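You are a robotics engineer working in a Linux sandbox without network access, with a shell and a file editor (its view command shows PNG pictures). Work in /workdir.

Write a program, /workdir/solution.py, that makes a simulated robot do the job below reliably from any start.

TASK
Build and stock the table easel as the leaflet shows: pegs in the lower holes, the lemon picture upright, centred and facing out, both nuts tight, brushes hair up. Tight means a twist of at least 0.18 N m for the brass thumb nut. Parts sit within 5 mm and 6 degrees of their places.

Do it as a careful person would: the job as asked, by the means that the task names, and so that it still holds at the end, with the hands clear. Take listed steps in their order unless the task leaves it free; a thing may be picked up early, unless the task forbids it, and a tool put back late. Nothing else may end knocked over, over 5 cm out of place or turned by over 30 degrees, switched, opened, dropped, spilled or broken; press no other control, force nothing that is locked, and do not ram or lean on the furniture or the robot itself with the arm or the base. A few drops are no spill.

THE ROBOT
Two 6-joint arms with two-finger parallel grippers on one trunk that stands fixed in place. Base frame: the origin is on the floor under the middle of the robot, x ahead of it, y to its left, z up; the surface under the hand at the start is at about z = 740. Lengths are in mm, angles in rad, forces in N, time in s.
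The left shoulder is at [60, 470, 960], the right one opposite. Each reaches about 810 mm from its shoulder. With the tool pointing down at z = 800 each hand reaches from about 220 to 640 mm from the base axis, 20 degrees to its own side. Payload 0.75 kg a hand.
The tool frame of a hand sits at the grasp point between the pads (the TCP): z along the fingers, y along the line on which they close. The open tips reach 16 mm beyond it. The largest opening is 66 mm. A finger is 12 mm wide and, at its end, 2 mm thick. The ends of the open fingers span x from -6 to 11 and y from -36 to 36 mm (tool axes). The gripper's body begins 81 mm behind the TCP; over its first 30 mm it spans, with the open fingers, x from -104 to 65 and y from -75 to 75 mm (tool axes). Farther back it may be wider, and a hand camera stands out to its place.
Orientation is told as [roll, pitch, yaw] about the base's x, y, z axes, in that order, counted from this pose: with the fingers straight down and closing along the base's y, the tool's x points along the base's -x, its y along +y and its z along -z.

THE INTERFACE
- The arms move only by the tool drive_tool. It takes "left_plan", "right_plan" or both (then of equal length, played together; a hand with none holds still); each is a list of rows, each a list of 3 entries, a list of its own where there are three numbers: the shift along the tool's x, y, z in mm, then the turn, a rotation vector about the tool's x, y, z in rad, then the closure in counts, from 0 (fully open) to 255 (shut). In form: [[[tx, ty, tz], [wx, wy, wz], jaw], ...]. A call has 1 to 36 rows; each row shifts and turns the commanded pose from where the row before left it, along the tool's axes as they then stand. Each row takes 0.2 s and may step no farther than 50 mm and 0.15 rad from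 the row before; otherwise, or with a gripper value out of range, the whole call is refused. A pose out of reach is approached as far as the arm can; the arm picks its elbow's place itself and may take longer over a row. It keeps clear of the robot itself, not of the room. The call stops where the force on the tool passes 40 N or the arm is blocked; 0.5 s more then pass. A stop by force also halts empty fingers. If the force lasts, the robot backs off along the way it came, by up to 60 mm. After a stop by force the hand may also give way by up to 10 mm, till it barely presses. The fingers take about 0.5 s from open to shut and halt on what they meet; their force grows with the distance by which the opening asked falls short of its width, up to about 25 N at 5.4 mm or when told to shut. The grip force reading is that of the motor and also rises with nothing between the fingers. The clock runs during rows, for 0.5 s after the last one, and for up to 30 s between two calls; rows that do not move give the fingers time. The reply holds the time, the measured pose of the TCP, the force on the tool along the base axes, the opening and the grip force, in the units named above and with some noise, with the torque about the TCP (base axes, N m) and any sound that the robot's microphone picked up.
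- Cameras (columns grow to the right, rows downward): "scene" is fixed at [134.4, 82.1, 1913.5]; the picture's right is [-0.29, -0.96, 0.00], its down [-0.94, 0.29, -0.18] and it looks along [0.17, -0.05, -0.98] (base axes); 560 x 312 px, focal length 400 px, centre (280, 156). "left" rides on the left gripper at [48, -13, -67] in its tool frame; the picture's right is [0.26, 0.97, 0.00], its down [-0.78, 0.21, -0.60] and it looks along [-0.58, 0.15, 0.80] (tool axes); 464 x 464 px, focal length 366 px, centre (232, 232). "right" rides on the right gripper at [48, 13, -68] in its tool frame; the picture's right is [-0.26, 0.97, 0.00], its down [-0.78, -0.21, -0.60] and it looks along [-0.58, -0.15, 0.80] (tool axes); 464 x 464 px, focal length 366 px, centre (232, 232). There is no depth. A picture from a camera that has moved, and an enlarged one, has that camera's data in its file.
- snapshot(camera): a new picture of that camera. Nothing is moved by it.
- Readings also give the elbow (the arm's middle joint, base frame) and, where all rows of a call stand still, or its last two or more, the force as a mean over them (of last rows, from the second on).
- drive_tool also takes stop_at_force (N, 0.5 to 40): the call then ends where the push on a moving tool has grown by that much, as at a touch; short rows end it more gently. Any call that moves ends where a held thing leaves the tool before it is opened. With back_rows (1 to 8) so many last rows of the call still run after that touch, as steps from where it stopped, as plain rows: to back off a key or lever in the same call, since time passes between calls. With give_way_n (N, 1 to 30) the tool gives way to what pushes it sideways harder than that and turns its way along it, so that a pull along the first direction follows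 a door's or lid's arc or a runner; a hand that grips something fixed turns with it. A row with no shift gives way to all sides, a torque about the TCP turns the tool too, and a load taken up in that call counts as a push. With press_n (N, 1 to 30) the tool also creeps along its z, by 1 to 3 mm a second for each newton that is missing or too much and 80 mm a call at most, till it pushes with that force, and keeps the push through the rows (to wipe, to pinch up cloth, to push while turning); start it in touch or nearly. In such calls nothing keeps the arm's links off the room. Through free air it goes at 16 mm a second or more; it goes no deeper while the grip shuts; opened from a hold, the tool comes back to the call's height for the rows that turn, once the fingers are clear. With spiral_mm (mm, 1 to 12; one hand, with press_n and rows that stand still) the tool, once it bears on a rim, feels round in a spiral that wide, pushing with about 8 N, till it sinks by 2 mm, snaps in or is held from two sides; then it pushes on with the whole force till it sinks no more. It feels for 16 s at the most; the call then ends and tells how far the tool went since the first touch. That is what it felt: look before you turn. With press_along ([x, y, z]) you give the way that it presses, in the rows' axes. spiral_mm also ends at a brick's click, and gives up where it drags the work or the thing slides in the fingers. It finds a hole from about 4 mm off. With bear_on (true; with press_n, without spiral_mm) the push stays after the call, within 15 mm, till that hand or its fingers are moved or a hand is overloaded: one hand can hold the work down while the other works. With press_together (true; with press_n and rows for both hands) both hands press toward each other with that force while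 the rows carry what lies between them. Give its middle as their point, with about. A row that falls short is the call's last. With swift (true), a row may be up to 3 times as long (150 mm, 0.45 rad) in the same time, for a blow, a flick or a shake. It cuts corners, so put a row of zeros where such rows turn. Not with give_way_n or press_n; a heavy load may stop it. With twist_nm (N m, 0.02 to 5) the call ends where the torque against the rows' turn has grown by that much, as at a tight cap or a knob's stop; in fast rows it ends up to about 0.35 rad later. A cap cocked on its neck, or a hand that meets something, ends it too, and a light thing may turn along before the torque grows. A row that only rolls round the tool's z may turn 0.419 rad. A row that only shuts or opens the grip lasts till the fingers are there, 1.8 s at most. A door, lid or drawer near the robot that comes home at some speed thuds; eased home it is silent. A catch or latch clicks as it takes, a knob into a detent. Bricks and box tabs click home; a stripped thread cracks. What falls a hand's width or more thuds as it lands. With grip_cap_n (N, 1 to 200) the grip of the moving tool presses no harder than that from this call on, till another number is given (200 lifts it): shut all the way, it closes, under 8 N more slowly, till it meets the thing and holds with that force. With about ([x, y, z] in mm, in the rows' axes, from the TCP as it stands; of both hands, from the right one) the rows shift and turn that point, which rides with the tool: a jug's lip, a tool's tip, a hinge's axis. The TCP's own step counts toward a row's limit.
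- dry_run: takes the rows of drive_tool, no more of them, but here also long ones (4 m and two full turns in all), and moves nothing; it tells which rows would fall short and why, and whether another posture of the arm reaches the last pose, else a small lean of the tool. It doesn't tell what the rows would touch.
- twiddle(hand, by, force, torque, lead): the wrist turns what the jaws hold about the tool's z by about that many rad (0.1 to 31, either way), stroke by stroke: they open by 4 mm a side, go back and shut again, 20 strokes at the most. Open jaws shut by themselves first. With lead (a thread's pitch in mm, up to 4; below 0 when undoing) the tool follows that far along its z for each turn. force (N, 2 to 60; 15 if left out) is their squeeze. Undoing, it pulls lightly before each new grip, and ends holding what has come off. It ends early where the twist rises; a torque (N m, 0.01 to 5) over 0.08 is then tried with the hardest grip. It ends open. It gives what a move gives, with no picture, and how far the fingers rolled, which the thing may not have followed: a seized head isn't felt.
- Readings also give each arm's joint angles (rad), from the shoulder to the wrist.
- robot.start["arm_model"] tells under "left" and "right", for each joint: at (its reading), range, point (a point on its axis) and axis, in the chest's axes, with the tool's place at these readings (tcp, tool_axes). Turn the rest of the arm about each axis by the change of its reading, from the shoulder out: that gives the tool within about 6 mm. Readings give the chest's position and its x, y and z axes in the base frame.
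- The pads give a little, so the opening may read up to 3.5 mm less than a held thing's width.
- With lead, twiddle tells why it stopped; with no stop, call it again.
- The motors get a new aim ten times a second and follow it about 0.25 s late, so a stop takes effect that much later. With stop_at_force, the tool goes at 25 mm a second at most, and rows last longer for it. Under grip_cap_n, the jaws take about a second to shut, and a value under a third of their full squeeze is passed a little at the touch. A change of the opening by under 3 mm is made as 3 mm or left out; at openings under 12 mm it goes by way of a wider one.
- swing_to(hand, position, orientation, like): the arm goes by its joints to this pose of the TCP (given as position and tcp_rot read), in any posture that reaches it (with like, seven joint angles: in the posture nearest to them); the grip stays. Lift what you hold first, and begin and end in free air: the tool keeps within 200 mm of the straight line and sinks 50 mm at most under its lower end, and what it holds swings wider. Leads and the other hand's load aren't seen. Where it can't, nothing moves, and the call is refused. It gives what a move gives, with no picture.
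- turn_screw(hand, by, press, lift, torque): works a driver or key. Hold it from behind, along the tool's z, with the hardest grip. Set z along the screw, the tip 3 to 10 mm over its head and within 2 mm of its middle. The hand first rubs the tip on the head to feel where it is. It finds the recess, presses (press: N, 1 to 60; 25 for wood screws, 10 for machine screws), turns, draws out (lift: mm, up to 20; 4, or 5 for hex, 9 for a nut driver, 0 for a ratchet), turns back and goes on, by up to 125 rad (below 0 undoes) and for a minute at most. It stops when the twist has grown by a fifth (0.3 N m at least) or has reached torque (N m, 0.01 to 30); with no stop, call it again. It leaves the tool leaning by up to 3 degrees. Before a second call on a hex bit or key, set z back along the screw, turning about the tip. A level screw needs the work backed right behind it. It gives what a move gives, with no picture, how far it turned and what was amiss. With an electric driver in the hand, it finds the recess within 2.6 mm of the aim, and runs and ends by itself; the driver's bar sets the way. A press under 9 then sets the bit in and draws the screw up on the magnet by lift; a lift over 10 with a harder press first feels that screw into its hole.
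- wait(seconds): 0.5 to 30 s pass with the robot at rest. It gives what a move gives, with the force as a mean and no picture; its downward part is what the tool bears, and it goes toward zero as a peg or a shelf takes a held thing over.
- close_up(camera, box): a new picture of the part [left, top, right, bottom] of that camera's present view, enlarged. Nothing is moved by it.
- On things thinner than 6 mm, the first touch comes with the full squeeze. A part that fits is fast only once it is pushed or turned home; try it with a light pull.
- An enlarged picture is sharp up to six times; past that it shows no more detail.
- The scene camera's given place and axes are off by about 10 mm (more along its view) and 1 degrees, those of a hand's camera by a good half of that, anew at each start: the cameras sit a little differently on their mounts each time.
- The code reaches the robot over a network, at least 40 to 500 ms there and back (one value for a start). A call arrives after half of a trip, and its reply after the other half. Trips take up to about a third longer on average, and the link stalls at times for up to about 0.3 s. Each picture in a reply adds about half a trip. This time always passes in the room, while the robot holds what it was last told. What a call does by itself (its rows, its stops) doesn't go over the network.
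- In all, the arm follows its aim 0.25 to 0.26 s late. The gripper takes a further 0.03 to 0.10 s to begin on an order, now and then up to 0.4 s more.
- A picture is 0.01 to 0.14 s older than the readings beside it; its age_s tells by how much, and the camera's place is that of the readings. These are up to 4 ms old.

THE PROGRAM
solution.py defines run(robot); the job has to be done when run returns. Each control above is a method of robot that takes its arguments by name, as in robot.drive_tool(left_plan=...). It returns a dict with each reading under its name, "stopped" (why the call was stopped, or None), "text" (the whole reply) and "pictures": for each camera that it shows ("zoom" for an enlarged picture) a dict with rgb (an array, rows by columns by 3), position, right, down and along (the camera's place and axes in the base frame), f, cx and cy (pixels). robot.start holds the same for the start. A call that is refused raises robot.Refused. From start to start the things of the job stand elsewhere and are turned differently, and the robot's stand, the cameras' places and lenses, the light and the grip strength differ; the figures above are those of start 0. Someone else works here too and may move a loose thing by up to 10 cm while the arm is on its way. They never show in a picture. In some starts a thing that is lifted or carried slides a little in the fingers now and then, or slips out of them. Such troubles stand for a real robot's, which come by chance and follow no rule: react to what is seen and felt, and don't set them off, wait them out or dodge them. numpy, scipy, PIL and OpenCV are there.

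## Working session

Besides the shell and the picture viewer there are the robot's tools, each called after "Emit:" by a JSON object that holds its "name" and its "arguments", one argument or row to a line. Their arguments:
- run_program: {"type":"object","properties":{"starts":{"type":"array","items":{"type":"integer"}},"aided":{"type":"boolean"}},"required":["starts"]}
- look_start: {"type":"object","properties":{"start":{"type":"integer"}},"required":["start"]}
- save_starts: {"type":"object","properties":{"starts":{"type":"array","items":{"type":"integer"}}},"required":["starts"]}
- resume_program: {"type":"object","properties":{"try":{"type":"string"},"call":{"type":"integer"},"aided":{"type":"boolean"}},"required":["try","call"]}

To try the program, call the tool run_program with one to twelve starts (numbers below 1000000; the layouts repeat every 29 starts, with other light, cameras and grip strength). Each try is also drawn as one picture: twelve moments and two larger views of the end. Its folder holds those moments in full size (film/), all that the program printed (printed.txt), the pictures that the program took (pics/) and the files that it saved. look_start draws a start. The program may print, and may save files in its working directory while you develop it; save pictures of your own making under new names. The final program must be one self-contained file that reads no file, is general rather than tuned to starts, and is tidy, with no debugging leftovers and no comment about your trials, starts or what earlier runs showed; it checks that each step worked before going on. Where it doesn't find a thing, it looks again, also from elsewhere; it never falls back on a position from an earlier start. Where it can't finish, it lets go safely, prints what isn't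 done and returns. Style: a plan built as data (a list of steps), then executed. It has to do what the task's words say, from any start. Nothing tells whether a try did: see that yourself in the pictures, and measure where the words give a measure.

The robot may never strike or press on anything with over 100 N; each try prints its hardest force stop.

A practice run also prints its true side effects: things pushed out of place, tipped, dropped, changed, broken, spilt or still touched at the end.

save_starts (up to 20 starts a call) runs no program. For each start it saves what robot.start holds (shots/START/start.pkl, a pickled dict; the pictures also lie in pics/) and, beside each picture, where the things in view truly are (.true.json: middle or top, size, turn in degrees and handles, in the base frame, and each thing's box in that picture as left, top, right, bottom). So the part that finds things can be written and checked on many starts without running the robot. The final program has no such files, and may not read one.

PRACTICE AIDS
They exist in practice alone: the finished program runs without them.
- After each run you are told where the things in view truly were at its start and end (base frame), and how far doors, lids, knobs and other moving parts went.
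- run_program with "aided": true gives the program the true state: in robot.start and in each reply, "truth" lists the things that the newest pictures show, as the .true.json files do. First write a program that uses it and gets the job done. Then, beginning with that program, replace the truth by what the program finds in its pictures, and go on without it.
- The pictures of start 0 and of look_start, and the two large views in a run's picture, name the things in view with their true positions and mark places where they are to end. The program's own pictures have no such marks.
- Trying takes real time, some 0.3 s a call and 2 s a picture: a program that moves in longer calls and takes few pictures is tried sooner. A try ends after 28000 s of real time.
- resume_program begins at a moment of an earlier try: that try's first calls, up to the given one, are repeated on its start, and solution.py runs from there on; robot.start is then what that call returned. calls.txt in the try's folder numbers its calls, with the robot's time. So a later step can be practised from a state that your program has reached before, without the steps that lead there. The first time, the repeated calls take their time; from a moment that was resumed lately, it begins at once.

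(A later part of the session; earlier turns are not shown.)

```bash
cd /workdir; cat src/l_plan.py
```

```text
# ---------------------------------------------------------------- the plan

BOTH, FLAT, RAIL_TOP = tuple(POSTS), np.eye(4), POST_LENGTH + 13.1
PEG_PLACES = {name: shift(11, y, PEG_HOLE) @ turn(Y, -np.pi / 2) for name, y in POSTS.items()}
WELL_PLACES = {colour: shift(*at, PLATE_Z + 1) for colour, at in WELLS.items()}
CANVAS_PLACE = shift(-15.5, 0, 76.5)
PEGS_HOME = [Step(peg, Homing, EASEL, PEG_PLACES[post], posts=(post,)) for peg, post in zip(('peg 1', 'peg 2'), BOTH)]
PLAN = [
    Step('upright 1', Fitting, EASEL, shift(0, -70, 0), SOCKET_DEPTH + 15, SOCKET_DEPTH, 0.9),
    Step('upright 2', Fitting, EASEL, shift(0, 70, 0), SOCKET_DEPTH + 15, SOCKET_DEPTH, 0.9),
    Step('peg 1', Fitting, EASEL, PEG_PLACES['upright 1'], 35, 18, 0.9, BOTH[:1], out=(-1, 0, 0)),
    Step('peg 2', Fitting, EASEL, PEG_PLACES['upright 2'], 35, 18, 0.9, BOTH[1:], out=(-1, 0, 0)),
    Step('ledge', Fitting, EASEL, shift(0, 0, 62.3), STUD_TOP - 50, POST_LENGTH - 62.3, 1.3, BOTH),
    Step('canvas', Fitting, EASEL, CANVAS_PLACE, 25, 7, 1.8, BOTH, out=(-0.25, 0, 1), slant=0.14),
    Step('canvas', Leaning, EASEL, CANVAS_PLACE, posts=BOTH),
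    Step('clamp', Fitting, EASEL, shift(0, 0, 198), STUD_TOP - 186, POST_LENGTH - 206, 1.3, BOTH),
    Step('rail', Fitting, EASEL, shift(0, 0, POST_LENGTH), 38, STUD_TOP - POST_LENGTH, 0.9, BOTH),
    Step('nut 1', Threading, EASEL, shift(0, -70, RAIL_TOP), 27, 12.2, 0.6, BOTH[:1], stroke=0.5),
    Step('nut 1', Tightening, EASEL, shift(0, -70, RAIL_TOP), 27, 12.2, 0.6, BOTH[:1]),
    Step('nut 2', Threading, EASEL, shift(0, 70, RAIL_TOP), 27, 12.2, 0.6, BOTH[1:], stroke=0.5),
    Step('nut 2', Tightening, EASEL, shift(0, 70, RAIL_TOP), 27, 12.2, 0.6, BOTH[1:]),
    *PEGS_HOME,
    Step('canvas', Centring, EASEL, CANVAS_PLACE, posts=BOTH),
    Step('green pot', Fitting, FLAT, WELL_PLACES['green'], 34, 19, 0.9),
    Step('yellow pot', Fitting, FLAT, WELL_PLACES['yellow'], 34, 19, 0.9),
    Step('cup', Fitting, FLAT, WELL_PLACES['teal'], 34, 19, 1.5),
    Step('red brush', Fitting, FLAT, WELL_PLACES['red'], 34, 19, 1.5, lean=16),
    Step('blue brush', Fitting, FLAT, WELL_PLACES['blue'], 34, 19, 1.5, lean=16),
    *PEGS_HOME]
FITTINGS = [step for step in PLAN if issubclass(step.skill, Fitting)]
TWINS = {'upright 1': 'upright 2', 'peg 1': 'peg 2', 'nut 1': 'nut 2'}
MIDDLE = (-150, 150)
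FAULTS = (Trouble, ArithmeticError, LookupError, ValueError)


def imagined(world, moves=()):
    """A copy of the world in which some things have been moved."""
    dream = copy.deepcopy(world, {id(world.robot): world.robot})
    for name, T in moves:
        dream.relocate(dream[name], T)
    return dream


def rehearse(dream, last=None):
    """Goes through the plan in an imagined world; gives the steps whose things cannot be fetched."""
    blocked = []
    for step in FITTINGS[:last]:
        if step.thing not in dream.done:
            if plan_fetch(dream, dream[step.thing], step.target(dream)).cost >= LAST_RESORT:
                blocked.append(step.thing)
            dream.relocate(dream[step.thing], step.home(dream))
    return blocked


def deal_twins(world):
    """Gives like things to those of their places that are reached more easily."""
    dream = imagined(world)
    for step, following in zip(FITTINGS, FITTINGS[1:]):
        if TWINS.get(step.thing) == following.thing and step.thing not in world.done:
            costs = np.array([[min(plan_fetch(dream, dream[one.thing], other.target(dream)).cost, 50)
                               for other in (step, following)] for one in (step, following)])
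            note('twins', step.thing, costs.ravel())
            if costs.trace() > costs[::-1].trace() + 0.5:
                for each in (world, dream):
                    each.swap(step.thing, following.thing)
        if step.thing not in world.done:
            dream.relocate(dream[step.thing], step.home(dream))


def loose_neighbours(world, thing):
    """The things of the job that still lie about and may bar the way to a thing, the likeliest first."""
    others = [world[step.thing] for step in FITTINGS if step.thing not in world.done and step.thing != thing.name]
    apart = {other: norm(other.middle - thing.middle) - other.shape.radius for other in others if other.found}
    return [other for other in sorted(apart, key=apart.get)[:3] if apart[other] < thing.shape.radius + 150]


def clearings(world, thing):
    """Carries, of a thing, of its neighbours or of the base, that may make it easier to fetch."""
    for each in [thing] + loose_neighbours(world, thing):
        ys = (-800, world['base'].T[1, 3] - 330) if each.kind == 'canvas' else MIDDLE if each is thing else (-500, 600)
        for carry in plan_moves(world, each, ys)[:4]:
            yield each, carry
    for carry in plan_pulls(world):
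        yield world['base'], carry


def unblocking(world, blocked, name):
    """A thing and a carry of it after which fewer things are blocked."""
    order = [step.thing for step in FITTINGS]
    for thing, carry in clearings(world, world[name]):
        last = max(order.index(name), order.index(thing.name)) + 1 if thing.name in order else None
        if set(rehearse(imagined(world, [(thing.name, carry.target.T)]), last)) <= set(blocked) - {name}:
            return thing, carry
    return None


def make_room(world):
    """Moves what would be out of reach, or in the way, when the easel stands."""
    for arm in world.arms:
        if arm.load:
            put_aside(arm)
    for thing in world.things.values():
        find_again(world, thing)
    blocked = rehearse(imagined(world))
    note('blocked', blocked)
    for name in list(blocked):
        found = name in blocked and unblocking(world, blocked, name)
        if found:
            bring(*found)
            blocked = rehearse(imagined(world))
            note('blocked', blocked)
    deal_twins(world)


def bring(thing, carry):
    if thing.kind == 'base':
        return pull(thing, carry)
    take(thing, carry)
    set_down(carry.arm, carry.target)


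def clear_the_way(world, thing, target):
    """Moves a thing that cannot be fetched as it lies, or one that bars the way to it."""
    for moved, carry in clearings(world, thing):
        dream = imagined(world, [(moved.name, carry.target.T)])
        if plan_fetch(dream, dream[thing.name], target).cost < np.inf:
            return bring(moved, carry)
    for place in free_places(world, thing, 3, MIDDLE):
        carry = plan_fetch(world, thing, on_table(place))
        if carry.cost < np.inf:
            return bring(thing, carry)
    if thing.parent is None:
        thing.lose()
    raise Trouble(f'there is no way to grasp the {thing.name}')


def fetch(world, step):
    """Gets a thing into a hand that can take it to its place; after setbacks, by a new grasp."""
    thing, anew = world[step.thing], world.setbacks % 3 == 2
    for _ in range(7):
        for needed in (world['base'], thing):
            find_again(world, needed)
        arm, target = world.holder_of(thing), step.target(world)
        if arm and not anew and Reach(arm, thing, target, held=True).station(0).cost < np.inf:
            return arm
        carry, anew = plan_fetch(world, thing, target), False
        if carry.target is target:
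            take(thing, carry)
        elif carry.cost < np.inf:
            bring(thing, carry)
        elif arm:
            put_aside(arm)
        else:
            clear_the_way(world, thing, target)
        note(world)
    raise Trouble(f'the {thing.name} could not be got hold of')


def put_aside(arm):
    places = [on_table(T) for T in free_places(arm.world, arm.load, 60, (-500, 500))]
    set_down(arm, min(places, key=lambda place: Reach(arm, arm.load, place, turns=12, held=True).station(0).cost))


def recover(world):
    """Notes what a hand has lost, and opens the empty hands."""
    for arm in world.arms:
        if arm.load:
            arm.send([arm.sent] * 3)
        if arm.load and arm.width < 3:
            print(f'the {arm.load.name} has slipped out of the hand')
            arm.load.lose()
            arm.load = None
        if not arm.load and arm.width < 10:
            arm.open(40)


def persist(world, what, action):
    """Does something, and after a setback does it again from how things then are."""
    for world.setbacks in range(9):
        try:
            return action()
        except (*FAULTS, world.robot.Refused) as trouble:
            print(f'{what}: {trouble}')
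            note('TROUBLE', trouble, '' if isinstance(trouble, Trouble) else __import__('traceback').format_exc())
            recover(world)
    raise Trouble(f'{what}: given up')


def carry_out(world, step):
    persist(world, step.thing, lambda: step.skill(world, step).run())
    world.done.append(step.thing)


def inspect(world):
    """Looks at the easel from several sides; gives the steps whose things are not seen in their places."""
    base, seen = world['base'], set()
    things = [base] + [world[step.thing] for step in FITTINGS]
    for side in (1, 1, -1, -1, -1, 1, -1, 1):
        if len(seen) < len(things):
            unseen = next(thing for thing in things if thing not in seen)
            arm = nearer_arm(world, side * Y)
            postures = viewpoints(arm, (unseen.middle + world['canvas'].middle) / 2, (300, 460), (0.4, 1.4), 4000)
            if reach_any(arm, postures):
                for thing in things:
                    thing.loosen(0.3)
                seen.update(thing for thing, shown in world.look(arm.camera, things).items() if shown)
                note('unseen', [thing.name for thing in things if thing not in seen])
    return [step for step in FITTINGS if not step.sits(world, 5)]


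def let_go(world):
    """Puts down what a hand still holds, and takes both hands away."""
    for arm in sorted(world.arms, key=lambda arm: arm.load is None):
        try:
            if arm.load:
                put_aside(arm)
            park(arm)
        except (*FAULTS, world.robot.Refused) as trouble:
            print(trouble)
            withdraw(arm, WIDEST) if arm.load else None


def run(robot):
    world = World(robot)
    try:
        survey(world)
        persist(world, 'making room', lambda: make_room(world))
        for step in PLAN:
            carry_out(world, step)
        for step in inspect(world):
            print(f'Not done: the {step.thing} has left its place')
    except (*FAULTS, robot.Refused) as trouble:
        print(f'{trouble}. Not done:', ', '.join(dict.fromkeys(step.thing for step in PLAN[len(world.done):])))
    let_go(world)
```

```bash
cd /workdir; cat src/k_nudge.py; cat dev.py; cat harness.py
```

```text
# ---------------------------------------------------------------- nudging things into their places

FINGERTIPS = np.array([3.7, 0.0, 16.0])
NOSE = np.vstack([box((-5.2, 5.2), (-1.5, 1.5), (0,)), box((-8, 8), (-5, 5), (-8,))])


def touching(tools, point, way):
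    """Tool poses shifted so that the shut fingers, going along a way, just touch a point."""
    tools, lead = tools.copy(), (way @ tools[..., :3, :3] @ NOSE.T).max(-1)
    tools[..., :3, 3] = point - lead[..., None] * way - tools[..., :3, :3] @ FINGERTIPS
    return tools


def nudging_postures(arm, start, end, way):
    """Pairs of postures, the easiest first, in which shut fingers push along a way at two points."""
    angles = arm.world.random.uniform((-np.pi, 0, -np.pi), (np.pi, 1.5, np.pi), (3000, 3))
    tools = swing(Z, way) @ hinge(2, angles[:, 0]) @ hinge(1, angles[:, 1]) @ hinge(2, angles[:, 2])
    pairs = np.stack([inverse(arm.side, touching(tools, point, way)) for point in (start, end)], 1)
    room = slack(pairs).min(1)
    order = np.argsort(-np.minimum(room, 0.3) - 0.4 * np.minimum(np.cos(angles[:, 1]), 0.8))
    return pairs[order[room[order] > 0.05][:400]]


class Nudging:
    """Shut fingers push a thing that is more than FINE mm out of its place back there, and FIRM mm beyond where it
    meets a stop. Each kind tells by its line which spot is pushed, where that is to go, and along which way."""
    FINE, FIRM = 2.5, 3.0
    DISTANCES, SLANTS, FACING = (280, 460), (0.5, 1.5), (0.5, 1.0)

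    def __init__(self, world, step):
        self.world, self.step, self.thing = world, step, world[step.thing]
        self.things = [world[name] for name in ('base', *step.posts, 'ledge', step.thing)]

    @property
    def easel(self):
        return self.world['base'].T @ EASEL

    @property
    def offset(self):
        spot, goal, way = self.line()
        return (goal - spot) @ way

    def loosen(self):
        self.thing.play = self.thing.covariance([0.5, 3, 1, 0.006, 0.025, 0.01], self.thing.T)
        self.thing.loosen()

    def watch(self, arm):
        world, around = self.world, self.thing.middle + box(*[(-40, 40)] * 3)
        pictures = [world.picture(arm.camera)]
        if self.thing.shape.radius < 40:
            pictures.append(world.picture(arm.camera, around))
        seen = world.study(pictures, self.things)[self.thing]
        note('  nudge sees', seen, [each.quality for each in self.things], self.offset, gap(self.step.home(world), self.thing.T) * (1, 1, 1, 57, 57, 57))
        return any(seen)

    def view(self):
        """Measures the thing from the front."""
        world = self.world
        self.loosen()
        for side in (1, 1, -1, 1):
            arm = nearer_arm(world, side * self.thing.middle)
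            postures = viewpoints(arm, self.thing.middle, self.DISTANCES, self.SLANTS, 12000)
            facing = (forward(arm.side, postures) @ arm.camera.local)[:, :3, 2] @ self.easel[:3, 0]
            postures = postures[(facing > self.FACING[0]) & (facing < self.FACING[1])]
            if take_best_view(arm, postures, self.thing, {world['base']: self.line()[0]}) and self.watch(arm):
                return
        raise Trouble(f'the {self.thing.name} is not seen on the easel')

    def approach(self):
        """Brings the shut fingers of the handier arm before the spot."""
        world, (spot, goal, way) = self.world, self.line()
        for arm in sorted(world.arms, key=lambda arm: norm(shoulder(arm.side) - spot + 400 * way)):
            pairs = nudging_postures(arm, spot - 16 * way, goal, way)
            pairs = pairs[arm_clearance(arm, pairs[:, 1], world.placed([self.thing]), 0) > 2]
            park(world.other(arm))
            arm.open(0)
            if reach_any(arm, pairs[arm_clearance(arm, pairs[:, 0], world.obstacles(arm), 0) > 8, 0], 8):
                return arm
        raise Trouble(f'the {self.thing.name} cannot be pushed')

    def push(self, beyond):
        arm, way = self.approach(), self.line()[2]
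        start = arm.T
        self.watch(arm)
        spot, goal, _ = self.line()
        arm.settle(touching(start, spot - 4 * way, way), -7 * way)
        note('  nudge', arm.name, start[:3, 2] @ way, 'from', spot, 'to', goal, gap(arm.T, touching(start, spot - 4 * way, way)), arm.wrench[0])
        arm.go(touching(start, goal + beyond * way, way), 2, touching=True)
        note('  pushed', gap(arm.T, touching(start, goal, way))[:3] @ arm.T[:3, :3].T @ self.easel[:3, :3], arm.wrench[0])
        arm.go(start, 6)
        self.thing.local = inv(self.thing.parent.T) @ self.step.home(self.world)
        self.world['base'].loosen(0.3)

    def run(self):
        self.view()
        for more in (1, 1.5, 2):
            if self.offset > self.FINE:
                self.push(more * self.FIRM)
                self.view()
        if self.offset > self.FINE + 1.5:
            raise Trouble(f'the {self.thing.name} does not go to its place')


class Leaning(Nudging):
    """The canvas may stay standing on the ledge instead of falling back, and would then bar the clamp."""

    def line(self):
        spot, way = move(self.thing.T, (-8, 0, 115)), self.easel[:3, 0]
        posts = np.mean(self.step.on_posts(self.world, 115)[1], 0)
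        return spot, spot + ((posts - spot) @ way - 23) * way, way


class Centring(Nudging):
    """The canvas creeps along the ledge while the nuts are turned."""
    FINE, FIRM = 2.2, 0.0

    def line(self):
        off = np.mean([move(inv(middle), self.thing.middle)[1] for middle in (self.world['ledge'].T, self.easel)])
        spot, way = move(self.thing.T, (-1, np.sign(off) * 90, 50)), -np.sign(off) * self.easel[:3, 1]
        return spot, spot + abs(off) * way, way


class Homing(Nudging):
    """A peg may work its way out while the nuts are turned, and then droops under the ledge."""
    FINE, FIRM = 3.0, 3.5
    DISTANCES, SLANTS, FACING = (170, 300), (1.05, 1.55), (0.4, 0.85)

    def line(self):
        return move(self.thing.T, 46 * Z), move(self.step.home(self.world), 46 * Z), self.easel[:3, 0]

    def loosen(self):
        peg, ledge, base = self.thing, self.world['ledge'], self.world['base']
        droop = self.easel @ shift(-7, self.step.place[1, 3], PEG_HOLE - 70)
        peg.put(nudge(droop, -0.07 * np.eye(6)[4]) @ inv(droop) @ self.step.home(self.world),
                [2.5, 0.5, 0.7, 0.001, 0.09, 0.07], base, droop)
        peg.play = peg.covariance([3, 0.5, 0.7, 0.001, 0.06, 0.05], droop)
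        ledge.play = ledge.covariance([0.5, 0.3, 1.2, 0.008, 0.015, 0.004], ledge.T)
        ledge.loosen()
from harness import *
def tr(t):
    c=[x for x in S.get('truth') or [] if t.found and x['name']==KIND[t.kind] and norm(np.array(x['centre'])-t.middle)<40]
    return [(x['centre'],x['yaw']) for x in c]
def run(robot):
    w,tag,f=begin(robot)
    try:
        try:
            if tag is None:survey(w)
            S['rec']=[];note(w)
            if not getattr(w,'roomy',0):persist(w,'room',lambda:make_room(w));w.roomy=1;note(w)
            if os.path.exists('/workdir/hook.py'):exec(open('/workdir/hook.py').read())
            for k,step in enumerate(PLAN):
                if k<len(w.done):continue
                note('STEP',step.thing,step.skill.__name__)
                carry_out(w,step)
                note('truth',tr(w[step.thing]),tr(w['canvas']),tr(w['base']));note(w)
            for step in inspect(w):print('ASTRAY',step.thing)
            note('FINISHED')
        except Trouble as e:
            note('GAVE UP',e);print('GAVE UP',e)
        let_go(w)
    except Exception as e:
        note(traceback.format_exc());print('CRASH',repr(e))
    save_rec();note('END wall %.0f cpu %.0f'%(time.time()-S['t0'],time.process_time()))
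import os
os.environ.setdefault('OMP_NUM_THREADS','1');os.environ.setdefault('OPENBLAS_NUM_THREADS','1')
import pickle,time,glob,traceback,json,resource,lib
from lib import *
np.set_printoptions(precision=2,suppress=True,linewidth=220)
S={'calls':0,'pics':0,'reply':None,'log':None,'rows':0}
def fmt(a):
    if isinstance(a,(float,np.floating)):return '%.2f'%a
    if isinstance(a,(list,tuple)):return '['+' '.join(map(fmt,a))+']'
    if isinstance(a,np.ndarray) and a.ndim==1:return '('+' '.join(map(fmt,a))+')'
    return '-' if a is None else str(a)
def note(*a):
    if isinstance(a[0],World):return checkpoint(a[0],len(a[0].done))
    print(f"c{S['calls']} p{S['pics']}",*map(fmt,a),file=S['log'],flush=True)
lib.note=note
def key(r):return '%.1f_%s'%(r['time'],'_'.join('%.2f'%x for x in (r['left_joint angles'][0],r['right_joint angles'][0])))
class Counting:
    def __init__(s,robot):s.r=robot;s.start=robot.start;s.Refused=robot.Refused
    def __getattr__(s,n):
        def f(**k):
            if time.time()-S['t0']>S.get('limit',5300):raise TimeoutError('watchdog')
            r=getattr(s.r,n)(**k);S['calls']+=1;S['pics']+=n in('snapshot','close_up');S['rows']+=len(k.get('left_plan',k.get('right_plan',[])))
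            if 'left_joint angles' in r:S['reply']=r
            if r.get('truth'):S['truth']=r['truth']
            if r.get('stopped'):note('STOP',r['stopped'])
            if r.get('sound') or 'sound' in r['text'] or 'hear' in r['text']:note('SOUND',[l for l in r['text'].splitlines() if 'sound' in l or 'hear' in l])
            return r
        return f
def save_rec():
    if S.get('rec'):pickle.dump((S['reckey'],S['rec']),open(f"rec{S['recname']}.pkl",'wb'))
def checkpoint(w,tag,extra=None):
    w.call('wait',seconds=0.5);r=w.robot;w.robot=None
    pickle.dump((w,tag,extra,{k:S[k] for k in('calls','pics','rows')}),open(f"/workdir/ck/{key(S['reply'])}.pkl",'wb'));w.robot=r
    if 'rec' in S:save_rec();S['rec']=[];S['reckey']=key(S['reply']);S['recname']=S['calls']
    note('CHECKPOINT',tag,'t=%.1f'%S['reply']['time'],key(S['reply']),'rows',S['rows'],'wall %.0f cpu %.0f mb %d'%(time.time()-S['t0'],time.process_time(),resource.getrusage(0).ru_maxrss/1000))
def load(k):
    w,tag,extra,s=pickle.load(open(f'/workdir/ck/{k}.pkl','rb'))
    for t in w.things.values():t.shape=SHAPES[t.kind];t.last_up=getattr(t,'last_up',Z);t.turned=getattr(t,'turned',0.)
    if not hasattr(w,'setbacks'):w.setbacks=0
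    if not hasattr(w,'done'):w.done=[p.thing for p in PLAN[:tag]]
    return w,tag,extra,s
def begin(robot):
    S['log']=open('log.txt','w');S['t0']=time.time();robot=Counting(robot)
    if robot.start['time']<5:return World(robot),None,None
    k=key(robot.start);t=float(k.split('_')[0])
    ks=[os.path.basename(f)[:-4] for f in glob.glob('/workdir/ck/*_'+k.split('_',1)[1]+'.pkl')]
    w,tag,extra,s=load(min(ks,key=lambda x:abs(float(x.split('_')[0])-t)));w.robot=robot;S['calls']=s['calls'];S['reply']=robot.start
    return w,tag,extra
def overlay(w,picture,things,name):
    im=np.ascontiguousarray(picture.rgb[...,::-1]).copy()
    for t in things:
        if not t.found:continue
        line=outline(picture,picture.camera.T,t.shape,t.T,w.backdrop([t]))
        if line is None:continue
        e,c=find_edges(picture,line,3)
        for p,ee,cc in zip(line.pixels[::2],e[::2],c[::2]):
            cv2.circle(im,tuple(np.rint(p*8).astype(int)),7,(0,255,0) if cc>.3 and abs(ee)<2*line.grain else (255,0,0) if cc>.3 else (0,0,255),-1,cv2.LINE_AA,3)
    os.makedirs('ov',exist_ok=True);cv2.imwrite(f'ov_{name}.jpg',im)
study0=World.study
def study(w,pictures,things):
    things=list(things)
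    if 'rec' in S:S['rec'].append(dict(call=S['calls'],q=[a.joints.reading.copy() for a in w.arms],width=[a.width for a in w.arms],pics=[(p.camera.name,cv2.imencode('.png',p.rgb,[cv2.IMWRITE_PNG_COMPRESSION,1])[1],p.focal,p.centre+0.5) for p in pictures],things=[t.name for t in things],truth=S.get('truth')))
    r=study0(w,pictures,things)
    for k,p in enumerate(pictures):overlay(w,p,things,'%04d'%(S['calls']-len(pictures)+1+k))
    return r
if not os.environ.get('NOOV'):World.study=study
def force(arm):
    r=S['reply'];return np.array(r[arm.name+'_force']),arm.excess()*1000
KIND={'base':'easel base','upright':'easel upright','peg':'ledge peg','ledge':'canvas ledge','canvas':'small lemon canvas','clamp':'canvas clamp','rail':'easel head rail','nut':'brass thumb nut','cup':'teal water cup','yellow pot':'little yellow pot','green pot':'little green pot','red brush':'short red brush','blue brush':'short blue brush','holder':'canvas holder','rack':'peg holder'}
def true_of(t):
    tr=S.get('truth') or []
    c=[np.array(x['centre'],float) for x in tr if x['name']==KIND.get(t.kind)]
    return min(c,key=lambda p:norm(p-t.middle)) if c else None
```

```bash
cd /workdir; cat src/i_skills.py
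```

```text
# ---------------------------------------------------------------- taking things and leaving them

GRIPS = {'peg': 20, 'cup': 10, 'yellow pot': 15, 'green pot': 15, 'red brush': 15, 'blue brush': 15}


def raised(T, height):
    return shift(0, 0, height) @ T


def travel_to(arm, tool):
    q = inverse(arm.side, tool)
    if slack(q) < -0.05:
        raise Trouble(f'the {arm.name} arm does not reach there')
    travel(arm, q)


def hold(arm, thing, grasp):
    """Lets a thing ride on the tool, centred and squared up by the fingers."""
    step, pad = gap(arm.T, thing.T @ grasp) * (1, 0, 1, 0, 1, 0), arm.T @ shift(PAD)
    thing.put(nudge(arm.T, step) @ inv(grasp), [2, 1.5, 2, 0.03, 0.05, 0.03], arm.joints, pad)
    arm.load, thing.handled = thing, True
    thing.play = thing.covariance([4, 0.5, 4, 0.03, 0.1, 0.03], pad)


def see_load(arm):
    """Measures how a thing sits in the hand."""
    for share in (2, 3, 0):
        seen = arm.world.look(arm.camera, [arm.load])[arm.load]
        note('held', seen, arm.load.quality, arm.width, gap(inv(arm.load.local), arm.grasp) * (1, 1, 1, 57, 57, 57))
        if seen is not False:
            break
        arm.load.loosen(share)


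def withdraw(arm, opening):
    arm.load = None
    arm.open(opening)
    arm.go(backed(arm.T, RETREAT), 20)


def close_on(thing, carry):
    """Looks at a thing from nearer and nearer and shuts a hand on it; gives the grasp."""
    arm, world, pick, planned = carry.arm, carry.arm.world, carry.pick, thing.T
    giver, grasp = world.holder_of(thing), inv(planned) @ pick.tool
    approach = forked(pick.lean) @ grasp
    note('take', thing.name, arm.name, carry.cost, 'lean', pick.lean, 'open', pick.opening, 'pad', move(grasp, PAD), 'along', grasp[:3, 2], carry.target.kind)
    arm.grasp = grasp  # note
    if not giver:
        park(world.other(arm))
    arm.open(pick.opening)
    travel_to(arm, backed(planned @ approach, HOVER))
    seen = scan(arm).get(thing)
    note('hover', seen, thing.quality, thing.found and gap(planned, thing.T))
    if giver and not seen:
        thing.loosen(2)
        see_load(giver)
        seen = scan(arm).get(thing)
    if not seen and world.setbacks and thing.found and thing.parent is None:
        thing.lose()
    if not seen or np.abs(thing.T @ approach - planned @ approach).max() > 15:
        raise Trouble(f'the {thing.name} is not where it was')
    arm.go(backed(thing.T @ approach, 25), 20)
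    seen = world.look(arm.camera, [thing])
    note('near', seen[thing], thing.quality, gap(planned, thing.T))
    if seen[thing] is False and thing.quality < 0.35:
        arm.go(backed(arm.T, HOVER - 25), 20)
        raise Trouble(f'the {thing.name} is not where it was')
    arm.settle(thing.T @ approach, -6 * arm.T[:3, 2])
    note('at', gap(arm.T, thing.T @ approach))
    if pick.lean:
        arm.go(thing.T @ tipped(pick.lean) @ grasp, 4)
        arm.shut(6)
    arm.shut(GRIPS.get(thing.kind, 200))
    note('shut', arm.width, carry.width, gap(arm.T, thing.T @ tipped(pick.lean) @ grasp))
    if not -5 < arm.width - carry.width < 2.5:
        withdraw(arm, pick.opening)
        raise Trouble(f'the {thing.name} was not grasped well')
    return grasp


def take(thing, carry):
    """Grasps a thing, from where it rests or from the other hand, and lifts it."""
    arm, world, lean = carry.arm, carry.arm.world, carry.pick.lean
    giver, lying, grasp = world.holder_of(thing), thing.parent is None, close_on(thing, carry)
    world.relocate(thing, thing.T @ tipped(lean))
    hold(arm, thing, grasp)
    if giver:
        withdraw(giver, giver.width + 20)
    elif lying:
        arm.go(shift(35 * (thing.T[:3, 2] if lean else Z)) @ arm.T, 10)
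    see_load(arm)


def pull(base, carry):
    """Slides the base over the table, and measures where it has got to."""
    arm, tool = carry.arm, carry.target.T @ close_on(base, carry)
    base.put(carry.target.T, flat_doubt(6, 0.04))
    try:
        arm.go(tool, 4, touching=True)
        note('pulled', gap(arm.T, tool), arm.wrench[0])
        arm.go(shift(tool[:3, 3] - arm.T[:3, 3]) @ tool, 2, touching=True)
    finally:
        withdraw(arm, carry.pick.opening)
    if not sum(bool(scan_from(arm, base.middle, (330, 480)).get(base)) for _ in range(3)):
        base.lose()
        sweep(arm.world, [base], base.last_seen)
    note('base at', gap(carry.target.T, base.T))


def set_down(arm, target):
    """Brings what a hand holds to a place on the table, or holds it out for the other hand."""
    world, thing, station = arm.world, arm.load, station_for(arm, target)
    park(world.other(arm))
    if target.kind == 'aloft':
        travel_to(arm, station.tool)
        see_load(arm)
        return
    spot = station.tool @ thing.local
    spot = raised(spot, TABLE_Z - thing.shape.bottom(spot))
    travel_to(arm, raised(station.tool, 30))
    scan(arm)
    arm.settle(raised(spot, 4) @ inv(thing.local), 6 * Z)
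    arm.go(raised(spot, -1.5) @ inv(thing.local), 2, touching=True)
    note('down', gap(thing.T, spot))
    spot[:2, 3] = thing.T[:2, 3]
    thing.put(spot, [2, 2, 0.2, 0.003, 0.003, 0.03])
    thing.play = None
    withdraw(arm, station.opening)
    seen = scan(arm)
    note('left', seen.get(thing), thing.quality, thing.found and gap(thing.T, spot))


# ---------------------------------------------------------------- fitting things in

@dataclass
class Step:
    """A thing, the skill that fits it, and its place in a frame on the base. It is free at clear mm out of its
    place, meets the base or the posts at entry mm, and may then be off sideways by the leeway. It is brought
    in leaning forward by the slant and then turned by the stroke, and may end up askew by lean degrees."""
    thing: str
    skill: type
    frame: np.ndarray
    place: np.ndarray
    clear: float = 0.0
    entry: float = 0.0
    leeway: float = 0.0
    posts: tuple = ()
    out: tuple = (0, 0, 1)
    slant: float = 0.0
    stroke: float = 0.0
    lean: float = 5.5

    def way(self, world):
        return (world['base'].T @ self.frame)[:3, :3] @ unit(self.out)

    def on_posts(self, world, lift):
        """Where the posts pass the thing when it is that far out: as they should stand, and as they do."""
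        height = min(self.place[2, 3] + lift * self.out[2], STUD_TOP)
        return (np.array([move(world['base'].T @ EASEL, (0, POSTS[name], height)) for name in self.posts]),
                np.array([move(world[name].T, height * Z) for name in self.posts]))

    def aim(self, world, lift=0.0, drawn=0.7):
        """The thing's pose on its way in. The posts have play, and a thing that slides on them draws them upright."""
        T = shift(lift * self.way(world)) @ world['base'].T @ self.frame @ self.place @ turn(Y, -self.slant)
        if not self.posts:
            return T
        ideal, actual = self.on_posts(world, lift)
        actual += (ideal - actual) * np.clip((self.entry - 20 - lift) / 30, 0, drawn)
        if len(self.posts) > 1:
            twist = swing(ideal[1] - ideal[0], actual[1] - actual[0])
        else:
            twist = swing((world['base'].T @ EASEL)[:3, 2], world[self.posts[0]].T[:3, 2])
        return shift(actual.mean(0)) @ twist @ shift(-ideal.mean(0)) @ T

    def lift(self, world):
        """How far the thing is out of its place, along its way in."""
        return (world[self.thing].T[:3, 3] - self.aim(world)[:3, 3]) @ self.way(world)

    def home(self, world):
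        return self.aim(world) @ turn(Y, self.slant)

    def mouths(self, world, lift):
        """The things that it goes into or onto, each with the point where it meets them."""
        if not self.posts:
            return {world['base']: self.aim(world, max(lift, self.entry))[:3, 3]}
        return dict(zip([world[name] for name in self.posts], self.on_posts(world, lift)[1]))

    def target(self, world):
        way = unit(self.aim(world, self.clear)[:3, 3] - self.aim(world)[:3, 3])
        return Target(self.aim(world), way, self.clear, stroke=self.stroke)

    def sits(self, world, within=4.5):
        """Whether the thing is in its place."""
        thing = world[self.thing]
        homes = self.aim(world, drawn=0) @ turn(Y, self.slant) @ symmetries(thing.shape, 180)
        lean = np.degrees(Rotation.from_matrix((inv(thing.T) @ homes)[:, :3, :3]).magnitude().min())
        note('astray', thing.name, (thing.T[:3, 3] - homes[0, :3, 3]) @ (world['base'].T @ self.frame)[:3, :3], lean)
        return norm(thing.T[:3, 3] - homes[0, :3, 3]) < within and lean < self.lean


def foresee(observer, q, thing, mouths):
    """How well a thing's place against some mouths would be known after a look from a posture."""
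    world, belief, joints = observer.world, observer.world.belief, observer.joints
    before = belief.state()
    joints.moved(q - joints.errors[0])
    for each in [thing, *mouths]:
        line = outline(world.lenses[observer.name], observer.camera.T, each.shape, each.T, world.backdrop([each]), 100)
        if line and len(line.slopes) > 25:
            information = line.slopes.T @ line.weights(np.ones(len(line.slopes))) @ line.slopes
            belief.P = belief.narrowed(relative(each, observer.camera), information)
    slopes = np.vstack([(adjoint(shift(-point)) @ (thing.slopes() - host.slopes()))[:3] for host, point in mouths.items()])
    variance = np.sum(slopes @ belief.P * slopes) / len(mouths)
    belief.restore(before)
    return np.sqrt(variance)


def take_best_view(observer, postures, thing, mouths, beside=()):
    """Takes a camera to that posture from which it sees most of a thing at some mouths and is not in the way."""
    obstacles = observer.world.obstacles(observer)
    if observer.width < 50 and arm_clearance(observer, observer.q[None], obstacles, WIDEST)[0] > 5:
        observer.open(WIDEST)
    postures = postures[:200][arm_clearance(observer, postures[:200], obstacles + list(beside)) > 20][:30]
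    doubts = [foresee(observer, q, thing, mouths) for q in postures]
    note('views', len(postures), np.sort(doubts)[:4])
    return reach_any(observer, postures[np.argsort(doubts)], 15)


class Fitting:
    """One hand brings a thing into its place while the other hand's camera watches."""

    def __init__(self, world, step):
        self.world, self.step, self.thing, self.arm = world, step, world[step.thing], fetch(world, step)
        self.observer, target = world.other(self.arm), step.target(world)
        station = station_for(self.arm, target)
        self.opening, self.spin = station.opening, inv(target.T) @ station.tool @ self.thing.local
        self.things = [self.thing, *step.mouths(self.world, 0)] + [self.world['base']] * bool(step.posts)

    def tool(self, lift):
        return self.step.aim(self.world, lift) @ self.spin @ inv(self.thing.local)

    @property
    def lift(self):
        return self.step.lift(self.world)

    def miss(self):
        """How far the thing is off its way in, sideways at the mouths and in its turn."""
        error = self.step.aim(self.world, self.lift) @ self.spin @ inv(self.thing.T)
        points = np.array(list(self.step.mouths(self.world, self.lift).values()))
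        tilt = norm(Rotation.from_matrix(error[:3, :3]).as_rotvec())
        return max(norm(move(error, points) - points).max(), tilt * 20)

    def room_needed(self):
        return [part for lift in np.linspace(0, self.step.clear, 5) for part in hand_at(self.arm, self.tool(lift), WIDEST)]

    def post_observer(self):
        mouths = self.step.mouths(self.world, self.lift)
        postures = viewpoints(self.observer, np.mean(list(mouths.values()), 0), (160, 400), (0.2, 1.6), 8000)
        if not take_best_view(self.observer, postures, self.thing, mouths, self.room_needed()):
            raise Trouble(f'the {self.thing.name} cannot be watched')

    def watch(self, wide=False):
        """Measures the thing and what it goes onto with both cameras. True if the observer saw the thing."""
        world, camera = self.world, self.observer.camera
        mouths = self.step.mouths(world, max(self.lift, 0)).values()
        pictures = [world.picture(camera)] if wide else []
        pictures += [world.picture(camera, point + box(*[(-28, 28)] * 3)) for point in mouths]
        seen = world.study(pictures + [world.picture(self.arm.camera)], self.things[::-1])
        note('watch lift %.1f miss %.2f' % (self.lift, self.miss()), self.report(), [each.quality for each in self.things], ''.join({True: '+', False: 'x', None: '-'}[s] for s in seen[self.thing]))
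        return any(seen[self.thing][:-1])

    def report(self):  # note
        return gap(self.step.aim(self.world, self.lift), self.thing.T @ inv(self.spin)) * (1, 1, 1, 57, 57, 57)  # note

    def watch_anew(self):
        for _ in range(3):
            self.post_observer()
            if self.watch(wide=True):
                return True
            self.thing.loosen()
        return False

    def align(self):
        """Brings the thing just short of the mouths."""
        for _ in range(4):
            self.arm.run_up(self.tool(self.step.entry + 2.5), 7 * self.step.way(self.world))
            if self.miss() < self.step.leeway:
                break
        note('  align', _ + 1, self.lift, self.miss())

    def push(self, lift, pace=4.0):
        self.arm.go(self.tool(lift), pace, touching=True)
        note('push', lift, self.lift, self.arm.excess() * 1000)
        for each in self.things:
            each.loosen(0.2 if each in (self.thing, self.world['base']) else 1)

    def bear_on(self):
        self.push(self.step.entry - 5.5, 2)

    def enter(self):
        """Tries the thing against the mouths until it goes in a little."""
        for attempt in range(9):
            self.align()
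            if (attempt % 3 == 2 or not self.watch()) and not self.watch_anew():
                break
            if self.miss() > self.step.leeway:
                self.align()
            self.bear_on()
            if self.lift < self.step.entry - 3:
                self.watch()
                if self.lift < self.step.entry - 2.5:
                    return True
        return False

    def sink(self):
        """Moves the thing along its way in, piece by piece. False if it gets stuck."""
        stalls, piece = 0, 14
        while self.lift > 1.2 and stalls < (3 if self.lift > 2.2 else 1):
            before = self.lift
            self.push(max(before - piece, -2))
            if not self.watch(wide=True):
                self.watch_anew()
            stalls, piece = (stalls + 1, 7) if self.lift > before - 1 else (0, 28)
        return self.lift < 3

    def begin(self):
        """Brings the thing before its place, unless it is on its way in already."""
        if self.miss() > 5 or self.lift > self.step.clear:
            park(self.observer)
            travel_to(self.arm, self.tool(self.step.clear))
            self.thing.loosen(0.3)
            self.world.look(self.arm.camera, self.things)
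        if not self.watch_anew():
            raise Trouble(f'the {self.thing.name} is not seen in the hand')

    def rest(self):
        thing, slant = self.thing, self.step.slant
        thing.put(thing.T @ turn(Y, slant), doubt(1, 0.015), self.world['base'])
        thing.play = thing.covariance([0.3, 0.3, 0.1, 0.008, 0.008 + slant / 3, 0.015], shift(move(thing.T, 18 * Z)))
        if self.step.posts:
            thing.play += thing.covariance([0, 0, 0, 0.006, 0.008, 0], self.world['base'].T @ EASEL @ shift(18 * Z))

    def leave(self):
        self.rest()
        withdraw(self.arm, self.opening)
        if not self.watch(wide=True) and not self.watch_anew():
            self.thing.lose()
            raise Trouble(f'the {self.thing.name} is not seen in its place')

    def check(self):
        if not self.step.sits(self.world, 4.5 + 2.5 * (self.thing.kind == 'canvas')):
            raise Trouble(f'the {self.thing.name} does not sit in its place')

    def run(self):
        self.begin()
        try:
            if not ((self.lift < self.step.entry - 3 or self.enter()) and self.sink()):
                raise Trouble(f'the {self.thing.name} does not go in')
        except Trouble:
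            self.arm.go(self.tool(self.step.clear), 6, touching=True)
            raise
        self.leave()
        self.check()
```

```bash
cd /workdir; cat src/h_grasp.py
```

```text
# ---------------------------------------------------------------- choosing grasps

@dataclass
class Grasps:
    """Tool poses in a thing's frame, with the width that each takes and a cost."""
    T: np.ndarray
    width: np.ndarray
    cost: np.ndarray

    def __add__(self, more):
        return Grasps(*(np.concatenate(pair) for pair in zip(vars(self).values(), vars(more).values())))


def pinches(closing, width, spots, ahead=-Z, angles=range(0, 360, 10)):
    """Grasps that close along an axis at some points, given with costs, and come from a fan of directions."""
    tools, costs = [], []
    for (point, cost), angle, sign in itertools.product(spots, angles, (1, -1)):
        along = move(turn(closing, np.radians(angle)), ahead)
        axes = np.c_[np.cross(sign * closing, along), sign * closing, along]
        tools.append(pose(axes, point - axes @ PAD))
        costs.append(cost)
    return Grasps(np.array(tools), np.full(len(costs), float(width)), np.array(costs, float))


def lengthwise(x, z, farthest, weight):
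    return [((x, y, z), weight * abs(y) / 50) for y in np.linspace(-farthest, farthest, 13)]


LAST_RESORT = 40
BLOCK_GRASPS = pinches(X, 37.6, [((0, y, 24), 0) for y in (-90, -30, 30, 90)])
POST_SPOTS = [((0, 0, z), abs(z - 120) / 40) for z in range(10, 231, 20)]
GRASPS = {
    'base': replace(BLOCK_GRASPS, T=EASEL @ BLOCK_GRASPS.T),
    'upright': pinches(Y, 22, POST_SPOTS) + pinches(X, 14, POST_SPOTS),
    'ledge': pinches(X, 52, lengthwise(-10, 7, 96, 2)),
    'clamp': pinches(X, 49, lengthwise(-8.5, 13, 84, 2)),
    'rail': pinches(X, 24, lengthwise(0, 7, 54, 1.5)) + pinches(Z, 14, lengthwise(0, 7, 54, 1.5), X),
    'canvas': pinches(X, 16, [((0, y, 114), abs(y) / 50) for y in range(-75, 76, 15)]
                      + [((0, y, z), 2) for y in (-78, 78) for z in (55, 70, 85, 100)]),
    'peg': pinches(Y, 14, [((0, 0, 34), 0)], angles=range(0, 181, 6)),
    'nut': pinches(Y, 25.5, [((0, 0, 13), 0)], angles=range(0, 91, 6))
    + pinches(Y, 25.5, [((0, 0, 8), 1)], angles=range(108, 181, 12))
    + pinches(Y, 25.5, [((0, 0, 19), LAST_RESORT)], angles=range(21, 43, 3)),
    'cup': pinches(Y, 49.5, [((0, 0, 43), 0)], angles=range(0, 91, 10))
    + pinches(Y, 44.5, [((0, 0, 14), 2)], angles=range(90, 181, 15)),
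    **{f'{colour} pot': pinches(Y, 31.5, [((0, 0, 32), 0)], angles=range(0, 91, 10))
       + pinches(Y, 30, [((0, 0, 10), 2)], angles=range(90, 181, 15)) for colour in ('yellow', 'green')},
    **{f'{colour} brush': pinches(Y, 11, [((0, 0, 80), 0), ((0, 0, 55), 1.5), ((0, 0, 112), 1.5)], angles=range(20, 141, 10))
       for colour in ('red', 'blue')}}
HOVER, RETREAT = 70.0, 50.0
LEANS = np.array([0, 0.15, 0.25, 0.35, 0.43, 0.5])
LAID_DOWN = ('upright', 'peg', 'red brush', 'blue brush')


def backed(tool, distance):
    return tool @ shift(0, 0, -distance)


def tipped(lean):
    """A canvas that is too far for an upright hand is pulled forward by its top, so that its holder tips."""
    return turn_about((-30, 0, -HOLDER_FLOOR), Y, -lean)


def forked(lean):
    """How the open hand is set against a grasp to reach over the top of a canvas that it is going to tip."""
    return turn_about((8, 0, 130), Y, -1.6 * lean) @ shift(-20 * (lean > 0), 0, 0)


def hand_at(arm, tool, opening):
    """An arm's links at a tool pose and backed off from there."""
    return [part for back in (0, RETREAT) for part in arm.placed(inverse(arm.side, backed(tool, back)), opening)]


@dataclass
class Target:
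    """Where a thing is to go, the straight way by which it comes in, seen from there, what will be beside
    it, and how far it is to be turned clockwise there."""
    T: np.ndarray
    out: np.ndarray
    distance: float
    beside: tuple = ()
    kind: str = 'fitted'
    stroke: float = 0.0


def on_table(T):
    return Target(T, Z, 35.0, kind='table')


def aloft(T, beside=()):
    return Target(T, Z, 0.0, beside, 'aloft')


@dataclass
class Station:
    """Where a tool takes or leaves a thing, how wide it opens there, and how far it tips the thing."""
    cost: float
    tool: np.ndarray = None
    opening: float = 0.0
    lean: float = 0.0


def cheapest(choices):
    return min(choices, key=lambda choice: choice.cost)


class Reach:
    """How well an arm can hold a thing at a target by each grasp, or as it is held. The costs are lower bounds
    until worked out. After setbacks chance has a say in them, so that other ways are tried."""

    def __init__(self, arm, thing, target, wanted=None, turns=48, leans=(0,), held=False):
        self.arm, self.thing, self.target, self.held = arm, thing, target, held
        self.grasps = Grasps(inv(thing.local)[None], np.array([arm.width]), np.zeros(1)) if held else GRASPS[thing.kind]
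        self.floor = thing.shape.bottom(target.T) if target.kind == 'table' else TABLE_Z
        self.which = np.flatnonzero(np.ones(len(self.grasps.T)) if wanted is None else wanted)
        self.tools = target.T @ symmetries(thing.shape, turns).repeat(len(leans), 0) @ self.grasps.T[self.which, None]
        self.leans, self.stations = np.resize(leans, self.tools.shape[1]), {}
        self.strain = np.square(self.leans / 0.35) + self.lift_off_table()
        forks, tips = (target.T @ np.array([way(lean) for lean in self.leans]) @ inv(target.T) for way in (forked, tipped))
        shares = np.linspace(0, 1, 4 + int(target.distance / 50))
        self.postures = inverse(arm.side, np.stack(
            [backed(forks @ self.tools, share * (RETREAT if target.kind == 'fitted' else HOVER)) for share in (1, 0.6, 0.25, 0)]
            + [tips @ shift(share * target.distance * target.out) @ self.tools for share in shares]
            + [target.T @ turn(Z, -angle) @ inv(target.T) @ self.tools for angle in np.arange(target.stroke, 0, -0.2)[::-1]], 2))
        room = slack(self.postures).min(-1)
        fine = (room > (-0.02 if held else 0.02)) & (np.abs(np.diff(self.postures, axis=-2)).max((-1, -2)) < 0.7)
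        self.strain += np.where(fine, sum(3 * np.square(np.maximum(1 - room / ample, 0)) for ample in (0.35, 0.12)), np.inf)
        self.strain += arm.world.random.uniform(0, np.clip(arm.world.setbacks - 1, 0, 4), room.shape)
        self.strain += (0.2 if thing.kind in KEPT_UPRIGHT else 0.03) * np.nan_to_num(self.postures[..., 4, 5]) ** 2
        self.costs, some = np.full(len(self.grasps.T), np.inf), self.strain.min(1) < np.inf
        self.which, self.tools, self.postures, self.strain = (a[some] for a in (self.which, self.tools, self.postures, self.strain))
        self.costs[self.which] = self.strain.min(1)

    def lift_off_table(self):
        """Raises the tools where the fingers would touch the table; gives the cost of that."""
        lowest = (self.tools[..., 2, :3:2] @ np.vstack([FINGER_TIP, FINGER_ROOT])[:, ::2].T).min(-1) + self.tools[..., 2, 3]
        rise = np.maximum(self.floor + 2 - lowest, 0)
        self.tools[..., 2, 3] += rise * (not self.held)
        level = (np.abs(self.tools[..., 2, 1]) < 0.2) & (self.tools[..., 2, 2] < 0.3)
        return np.where((rise < 6.5) & (level | (self.target.kind != 'table')), np.square(rise / 4), np.inf)

    def station(self, g):
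        """The best station for a grasp, with the opening that leaves most room."""
        if g not in self.stations:
            tried = self.tried(g, np.searchsorted(self.which, g)) if g in self.which else ()
            self.stations[g] = cheapest([Station(np.inf), *tried])
            self.costs[g] = self.stations[g].cost
        return self.stations[g]

    def tried(self, g, row):
        obstacles = self.arm.world.placed([self.thing]) + [(PLATFORM, np.eye(4)), *self.target.beside]
        width, some, best = self.grasps.width[g], np.flatnonzero(self.strain[row] < np.inf), np.inf

        def room(postures, opening, *more):
            return arm_clearance(self.arm, postures, obstacles + list(more), opening, floor=self.floor - 5) + 2.5 * self.held

        def cost(least):
            return np.where(least > 1, np.square(np.maximum(7 - least, 0)) / 8, np.inf)

        rooms = room(self.postures[row, some, 4], width) if len(some) else np.zeros(0)
        bounds = self.strain[row, some] + cost(rooms)
        for k in np.argsort(bounds)[:16]:
            if bounds[k] >= best - 0.2:
                break
            postures, lean = self.postures[row, some[k]], self.leans[some[k]]
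            laden = room(postures[4:], width).min()
            openings = np.unique(np.minimum(width + np.array([WIDEST] if lean else [7, 12, 18, 28]), WIDEST))
            previous = np.inf
            for opening in openings if laden > 1 else ():
                itself = [] if self.held else [(self.thing.shape, self.target.T)]
                least = min(laden, room(postures[:4], opening, *itself).min())
                total = self.strain[row, some[k]] + cost(least) + (openings[-1] - opening) / 50
                if total >= previous:
                    break
                yield Station(total, self.tools[row, some[k]], opening, lean)
                best, previous = min(best, total), total


@dataclass
class Carry:
    """One arm's way of taking a thing to a target."""
    cost: float
    arm: Arm = None
    width: float = 0.0
    pick: Station = None
    drop: Station = None
    target: Target = None


def link(start, end, liking=0.0):
    """The best carry between two reaches of an arm."""
    best, own = Carry(np.inf), start.grasps.cost + liking
    for _ in range(1500):
        g = (own + start.costs + end.costs).argmin()
        if own[g] + start.costs[g] + end.costs[g] >= best.cost - 0.2:
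            break
        if g not in end.stations:
            end.station(g)
        elif g not in start.stations:
            start.station(g)
        if g in start.stations and g in end.stations:
            best = cheapest([best, Carry(own[g] + start.costs[g] + end.costs[g], start.arm, start.grasps.width[g],
                                         start.station(g), end.station(g), end.target)])
    return best


def free_places(world, thing, count, ys, height=0.0, tumbled=False):
    """Random places within some bounds of y, well clear of everything, on the table or about that high above it."""
    lying = thing.kind in LAID_DOWN and not height
    rest = Template(thing.shape, thing.shape.settled(X) if lying else Z)
    places = []
    for _ in range(count // 2):
        poses = np.array([rest.pose(spot) for spot in world.random.uniform((250, ys[0], -np.pi), (620, ys[1], np.pi), (80, 3))])
        poses[:, 2, 3] += height * world.random.uniform(0.6, 1.4, len(poses))
        if tumbled:
            poses[:, :3, :3] = Rotation.from_quat(world.random.normal(size=(len(poses), 4))).as_matrix()
        skins = SKINS[thing.kind] @ poses[:, :3, :3].transpose(0, 2, 1) + poses[:, None, :3, 3]
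        room = clearance(skins, np.zeros(skins.shape[1]), world.placed([thing]), TABLE_Z if height else 0, 70)
        inside = ((skins[..., :2] > world.table[0] + 25) & (skins[..., :2] < world.table[1] - 25)).all((1, 2))
        spots = move(inv(world['base'].T), poses[:, :3, 3]) - (0, 50, 0)
        places += list(poses[inside & ((spots[:, 0] < 0) | (np.abs(spots[:, 1]) > 260)) & (room > (60 if height else 24))])
        if len(places) >= count:
            break
    return places[:count]


def pickers(world, thing):
    """The reaches for a thing where it is: in a hand, on the table or on the easel."""
    giver = world.holder_of(thing)
    if giver:
        return [Reach(world.other(giver), thing, aloft(thing.T, hand_at(giver, giver.T, giver.width + 20)))]
    place = on_table(thing.T) if thing.parent is None else Target(thing.T, Z, 0.0)
    leans = LEANS if world['holder'].parent is thing else (0,)
    return [Reach(arm, thing, place, turns=72, leans=leans) for arm in world.arms]


def possible(reaches):
    return any(reach.station(g).cost < np.inf for reach in reaches for g in reach.which[np.argsort(reach.costs[reach.which])])


def relay(starts, ends, height, tumbled):
    """The whole cost and the first carry of the best way found by a place on the table or, at a height, by the
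    other hand."""
    thing, world, options, by_air = starts[0].thing, starts[0].arm.world, [], height > 0
    count = 80 if thing.shape.symmetry or tumbled else 30
    for T in free_places(world, thing, count, (-250, 250 if by_air else 600), height, tumbled):
        place = aloft(T) if by_air else on_table(T)
        drops, picks = ([Reach(each.arm, thing, place, each.costs < np.inf, 12) for each in some] for some in (starts, ends))
        options += [(start, drop, pick, end) for start, drop in zip(starts, drops) for pick, end in zip(picks, ends)
                    if not by_air or start.arm is not end.arm]
    total, best, own = np.inf, None, GRASPS[thing.kind].cost
    for _ in range(40):
        bounds = [(own + a.costs + b.costs).min() + (own + c.costs + d.costs).min() for a, b, c, d in options]
        if min(bounds, default=np.inf) >= total - 0.5:
            break
        start, drop, pick, end = options.pop(np.argmin(bounds))
        towards = world.random.uniform(-1, 1, 2) * (0.02, 1.5 * (not thing.shape.symmetry)) * by_air
        first = link(start, drop, np.c_[start.grasps.T[:, 1, 3], start.grasps.T[:, 2, 2]] @ towards)
        if first.cost < np.inf:
            if by_air:
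                pick.target = aloft(drop.target.T, hand_at(first.arm, first.drop.tool, first.width + 20))
            cost = first.cost + link(pick, end).cost
            total, best = (cost, first) if cost < total else (total, best)
    return total, best


def plan_fetch(world, thing, target):
    """The first carry that brings a thing toward a target: straight there, to the table or to the other hand."""
    starts, ends = pickers(world, thing), [Reach(arm, thing, target) for arm in world.arms]
    best = cheapest(link(start, end) for start in starts for end in ends if start.arm is end.arm)
    total, handy = best.cost, thing.shape.radius > 60 and thing.kind != 'upright'
    for height, tumbled, detour in ((0, False, 4), (150, False, 6 if handy else 14), (220, True, 18)):
        if total > detour + 1.5 and (height or thing.kind != 'canvas') and all(map(possible, (starts, ends))):
            cost, first = relay(starts, ends, height, tumbled)
            total, best = (cost + detour, first) if cost + detour < total else (total, best)
    return replace(best, cost=total)


def plan_moves(world, thing, ys):
    """Carries of a thing to free places on the table, the best first."""
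    carries = [link(start, Reach(start.arm, thing, on_table(T), start.costs < np.inf, 12))
               for start, T in itertools.product(pickers(world, thing), free_places(world, thing, 30, ys))]
    return sorted((carry for carry in carries if carry.cost < np.inf), key=lambda carry: carry.cost)


def plan_pulls(world):
    """Carries that draw the bare base a little nearer. It turns as it slides, unless it is pulled at its middle."""
    base, carries, spots = world['base'], [], np.rint(GRASPS['base'].T[:, 1] @ np.r_[PAD, 1])
    for y in np.unique(spots):
        pivot = -10 - 160 ** 2 / (y + 10)
        goal = base.T @ turn_about((0, pivot, 0), Z, 35 / (y - pivot))
        skin = move(goal, SKINS['base'])
        if clearance(skin[None], np.zeros(len(skin)), world.placed([base]), 0)[0] > 3:
            carries += [link(*(Reach(arm, base, Target(T, Z, 0.0, kind='table'), spots == y) for T in (base.T, goal)))
                        for arm in world.arms]
    return sorted((carry for carry in carries if carry.cost < np.inf), key=lambda carry: carry.cost)


def station_for(arm, target):
    """The best way to bring what a hand holds to a target."""
    station = Reach(arm, arm.load, target, held=True).station(0)
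    if station.cost == np.inf:
        raise Trouble(f'the {arm.load.name} cannot be brought there as it is held')
    return station
```

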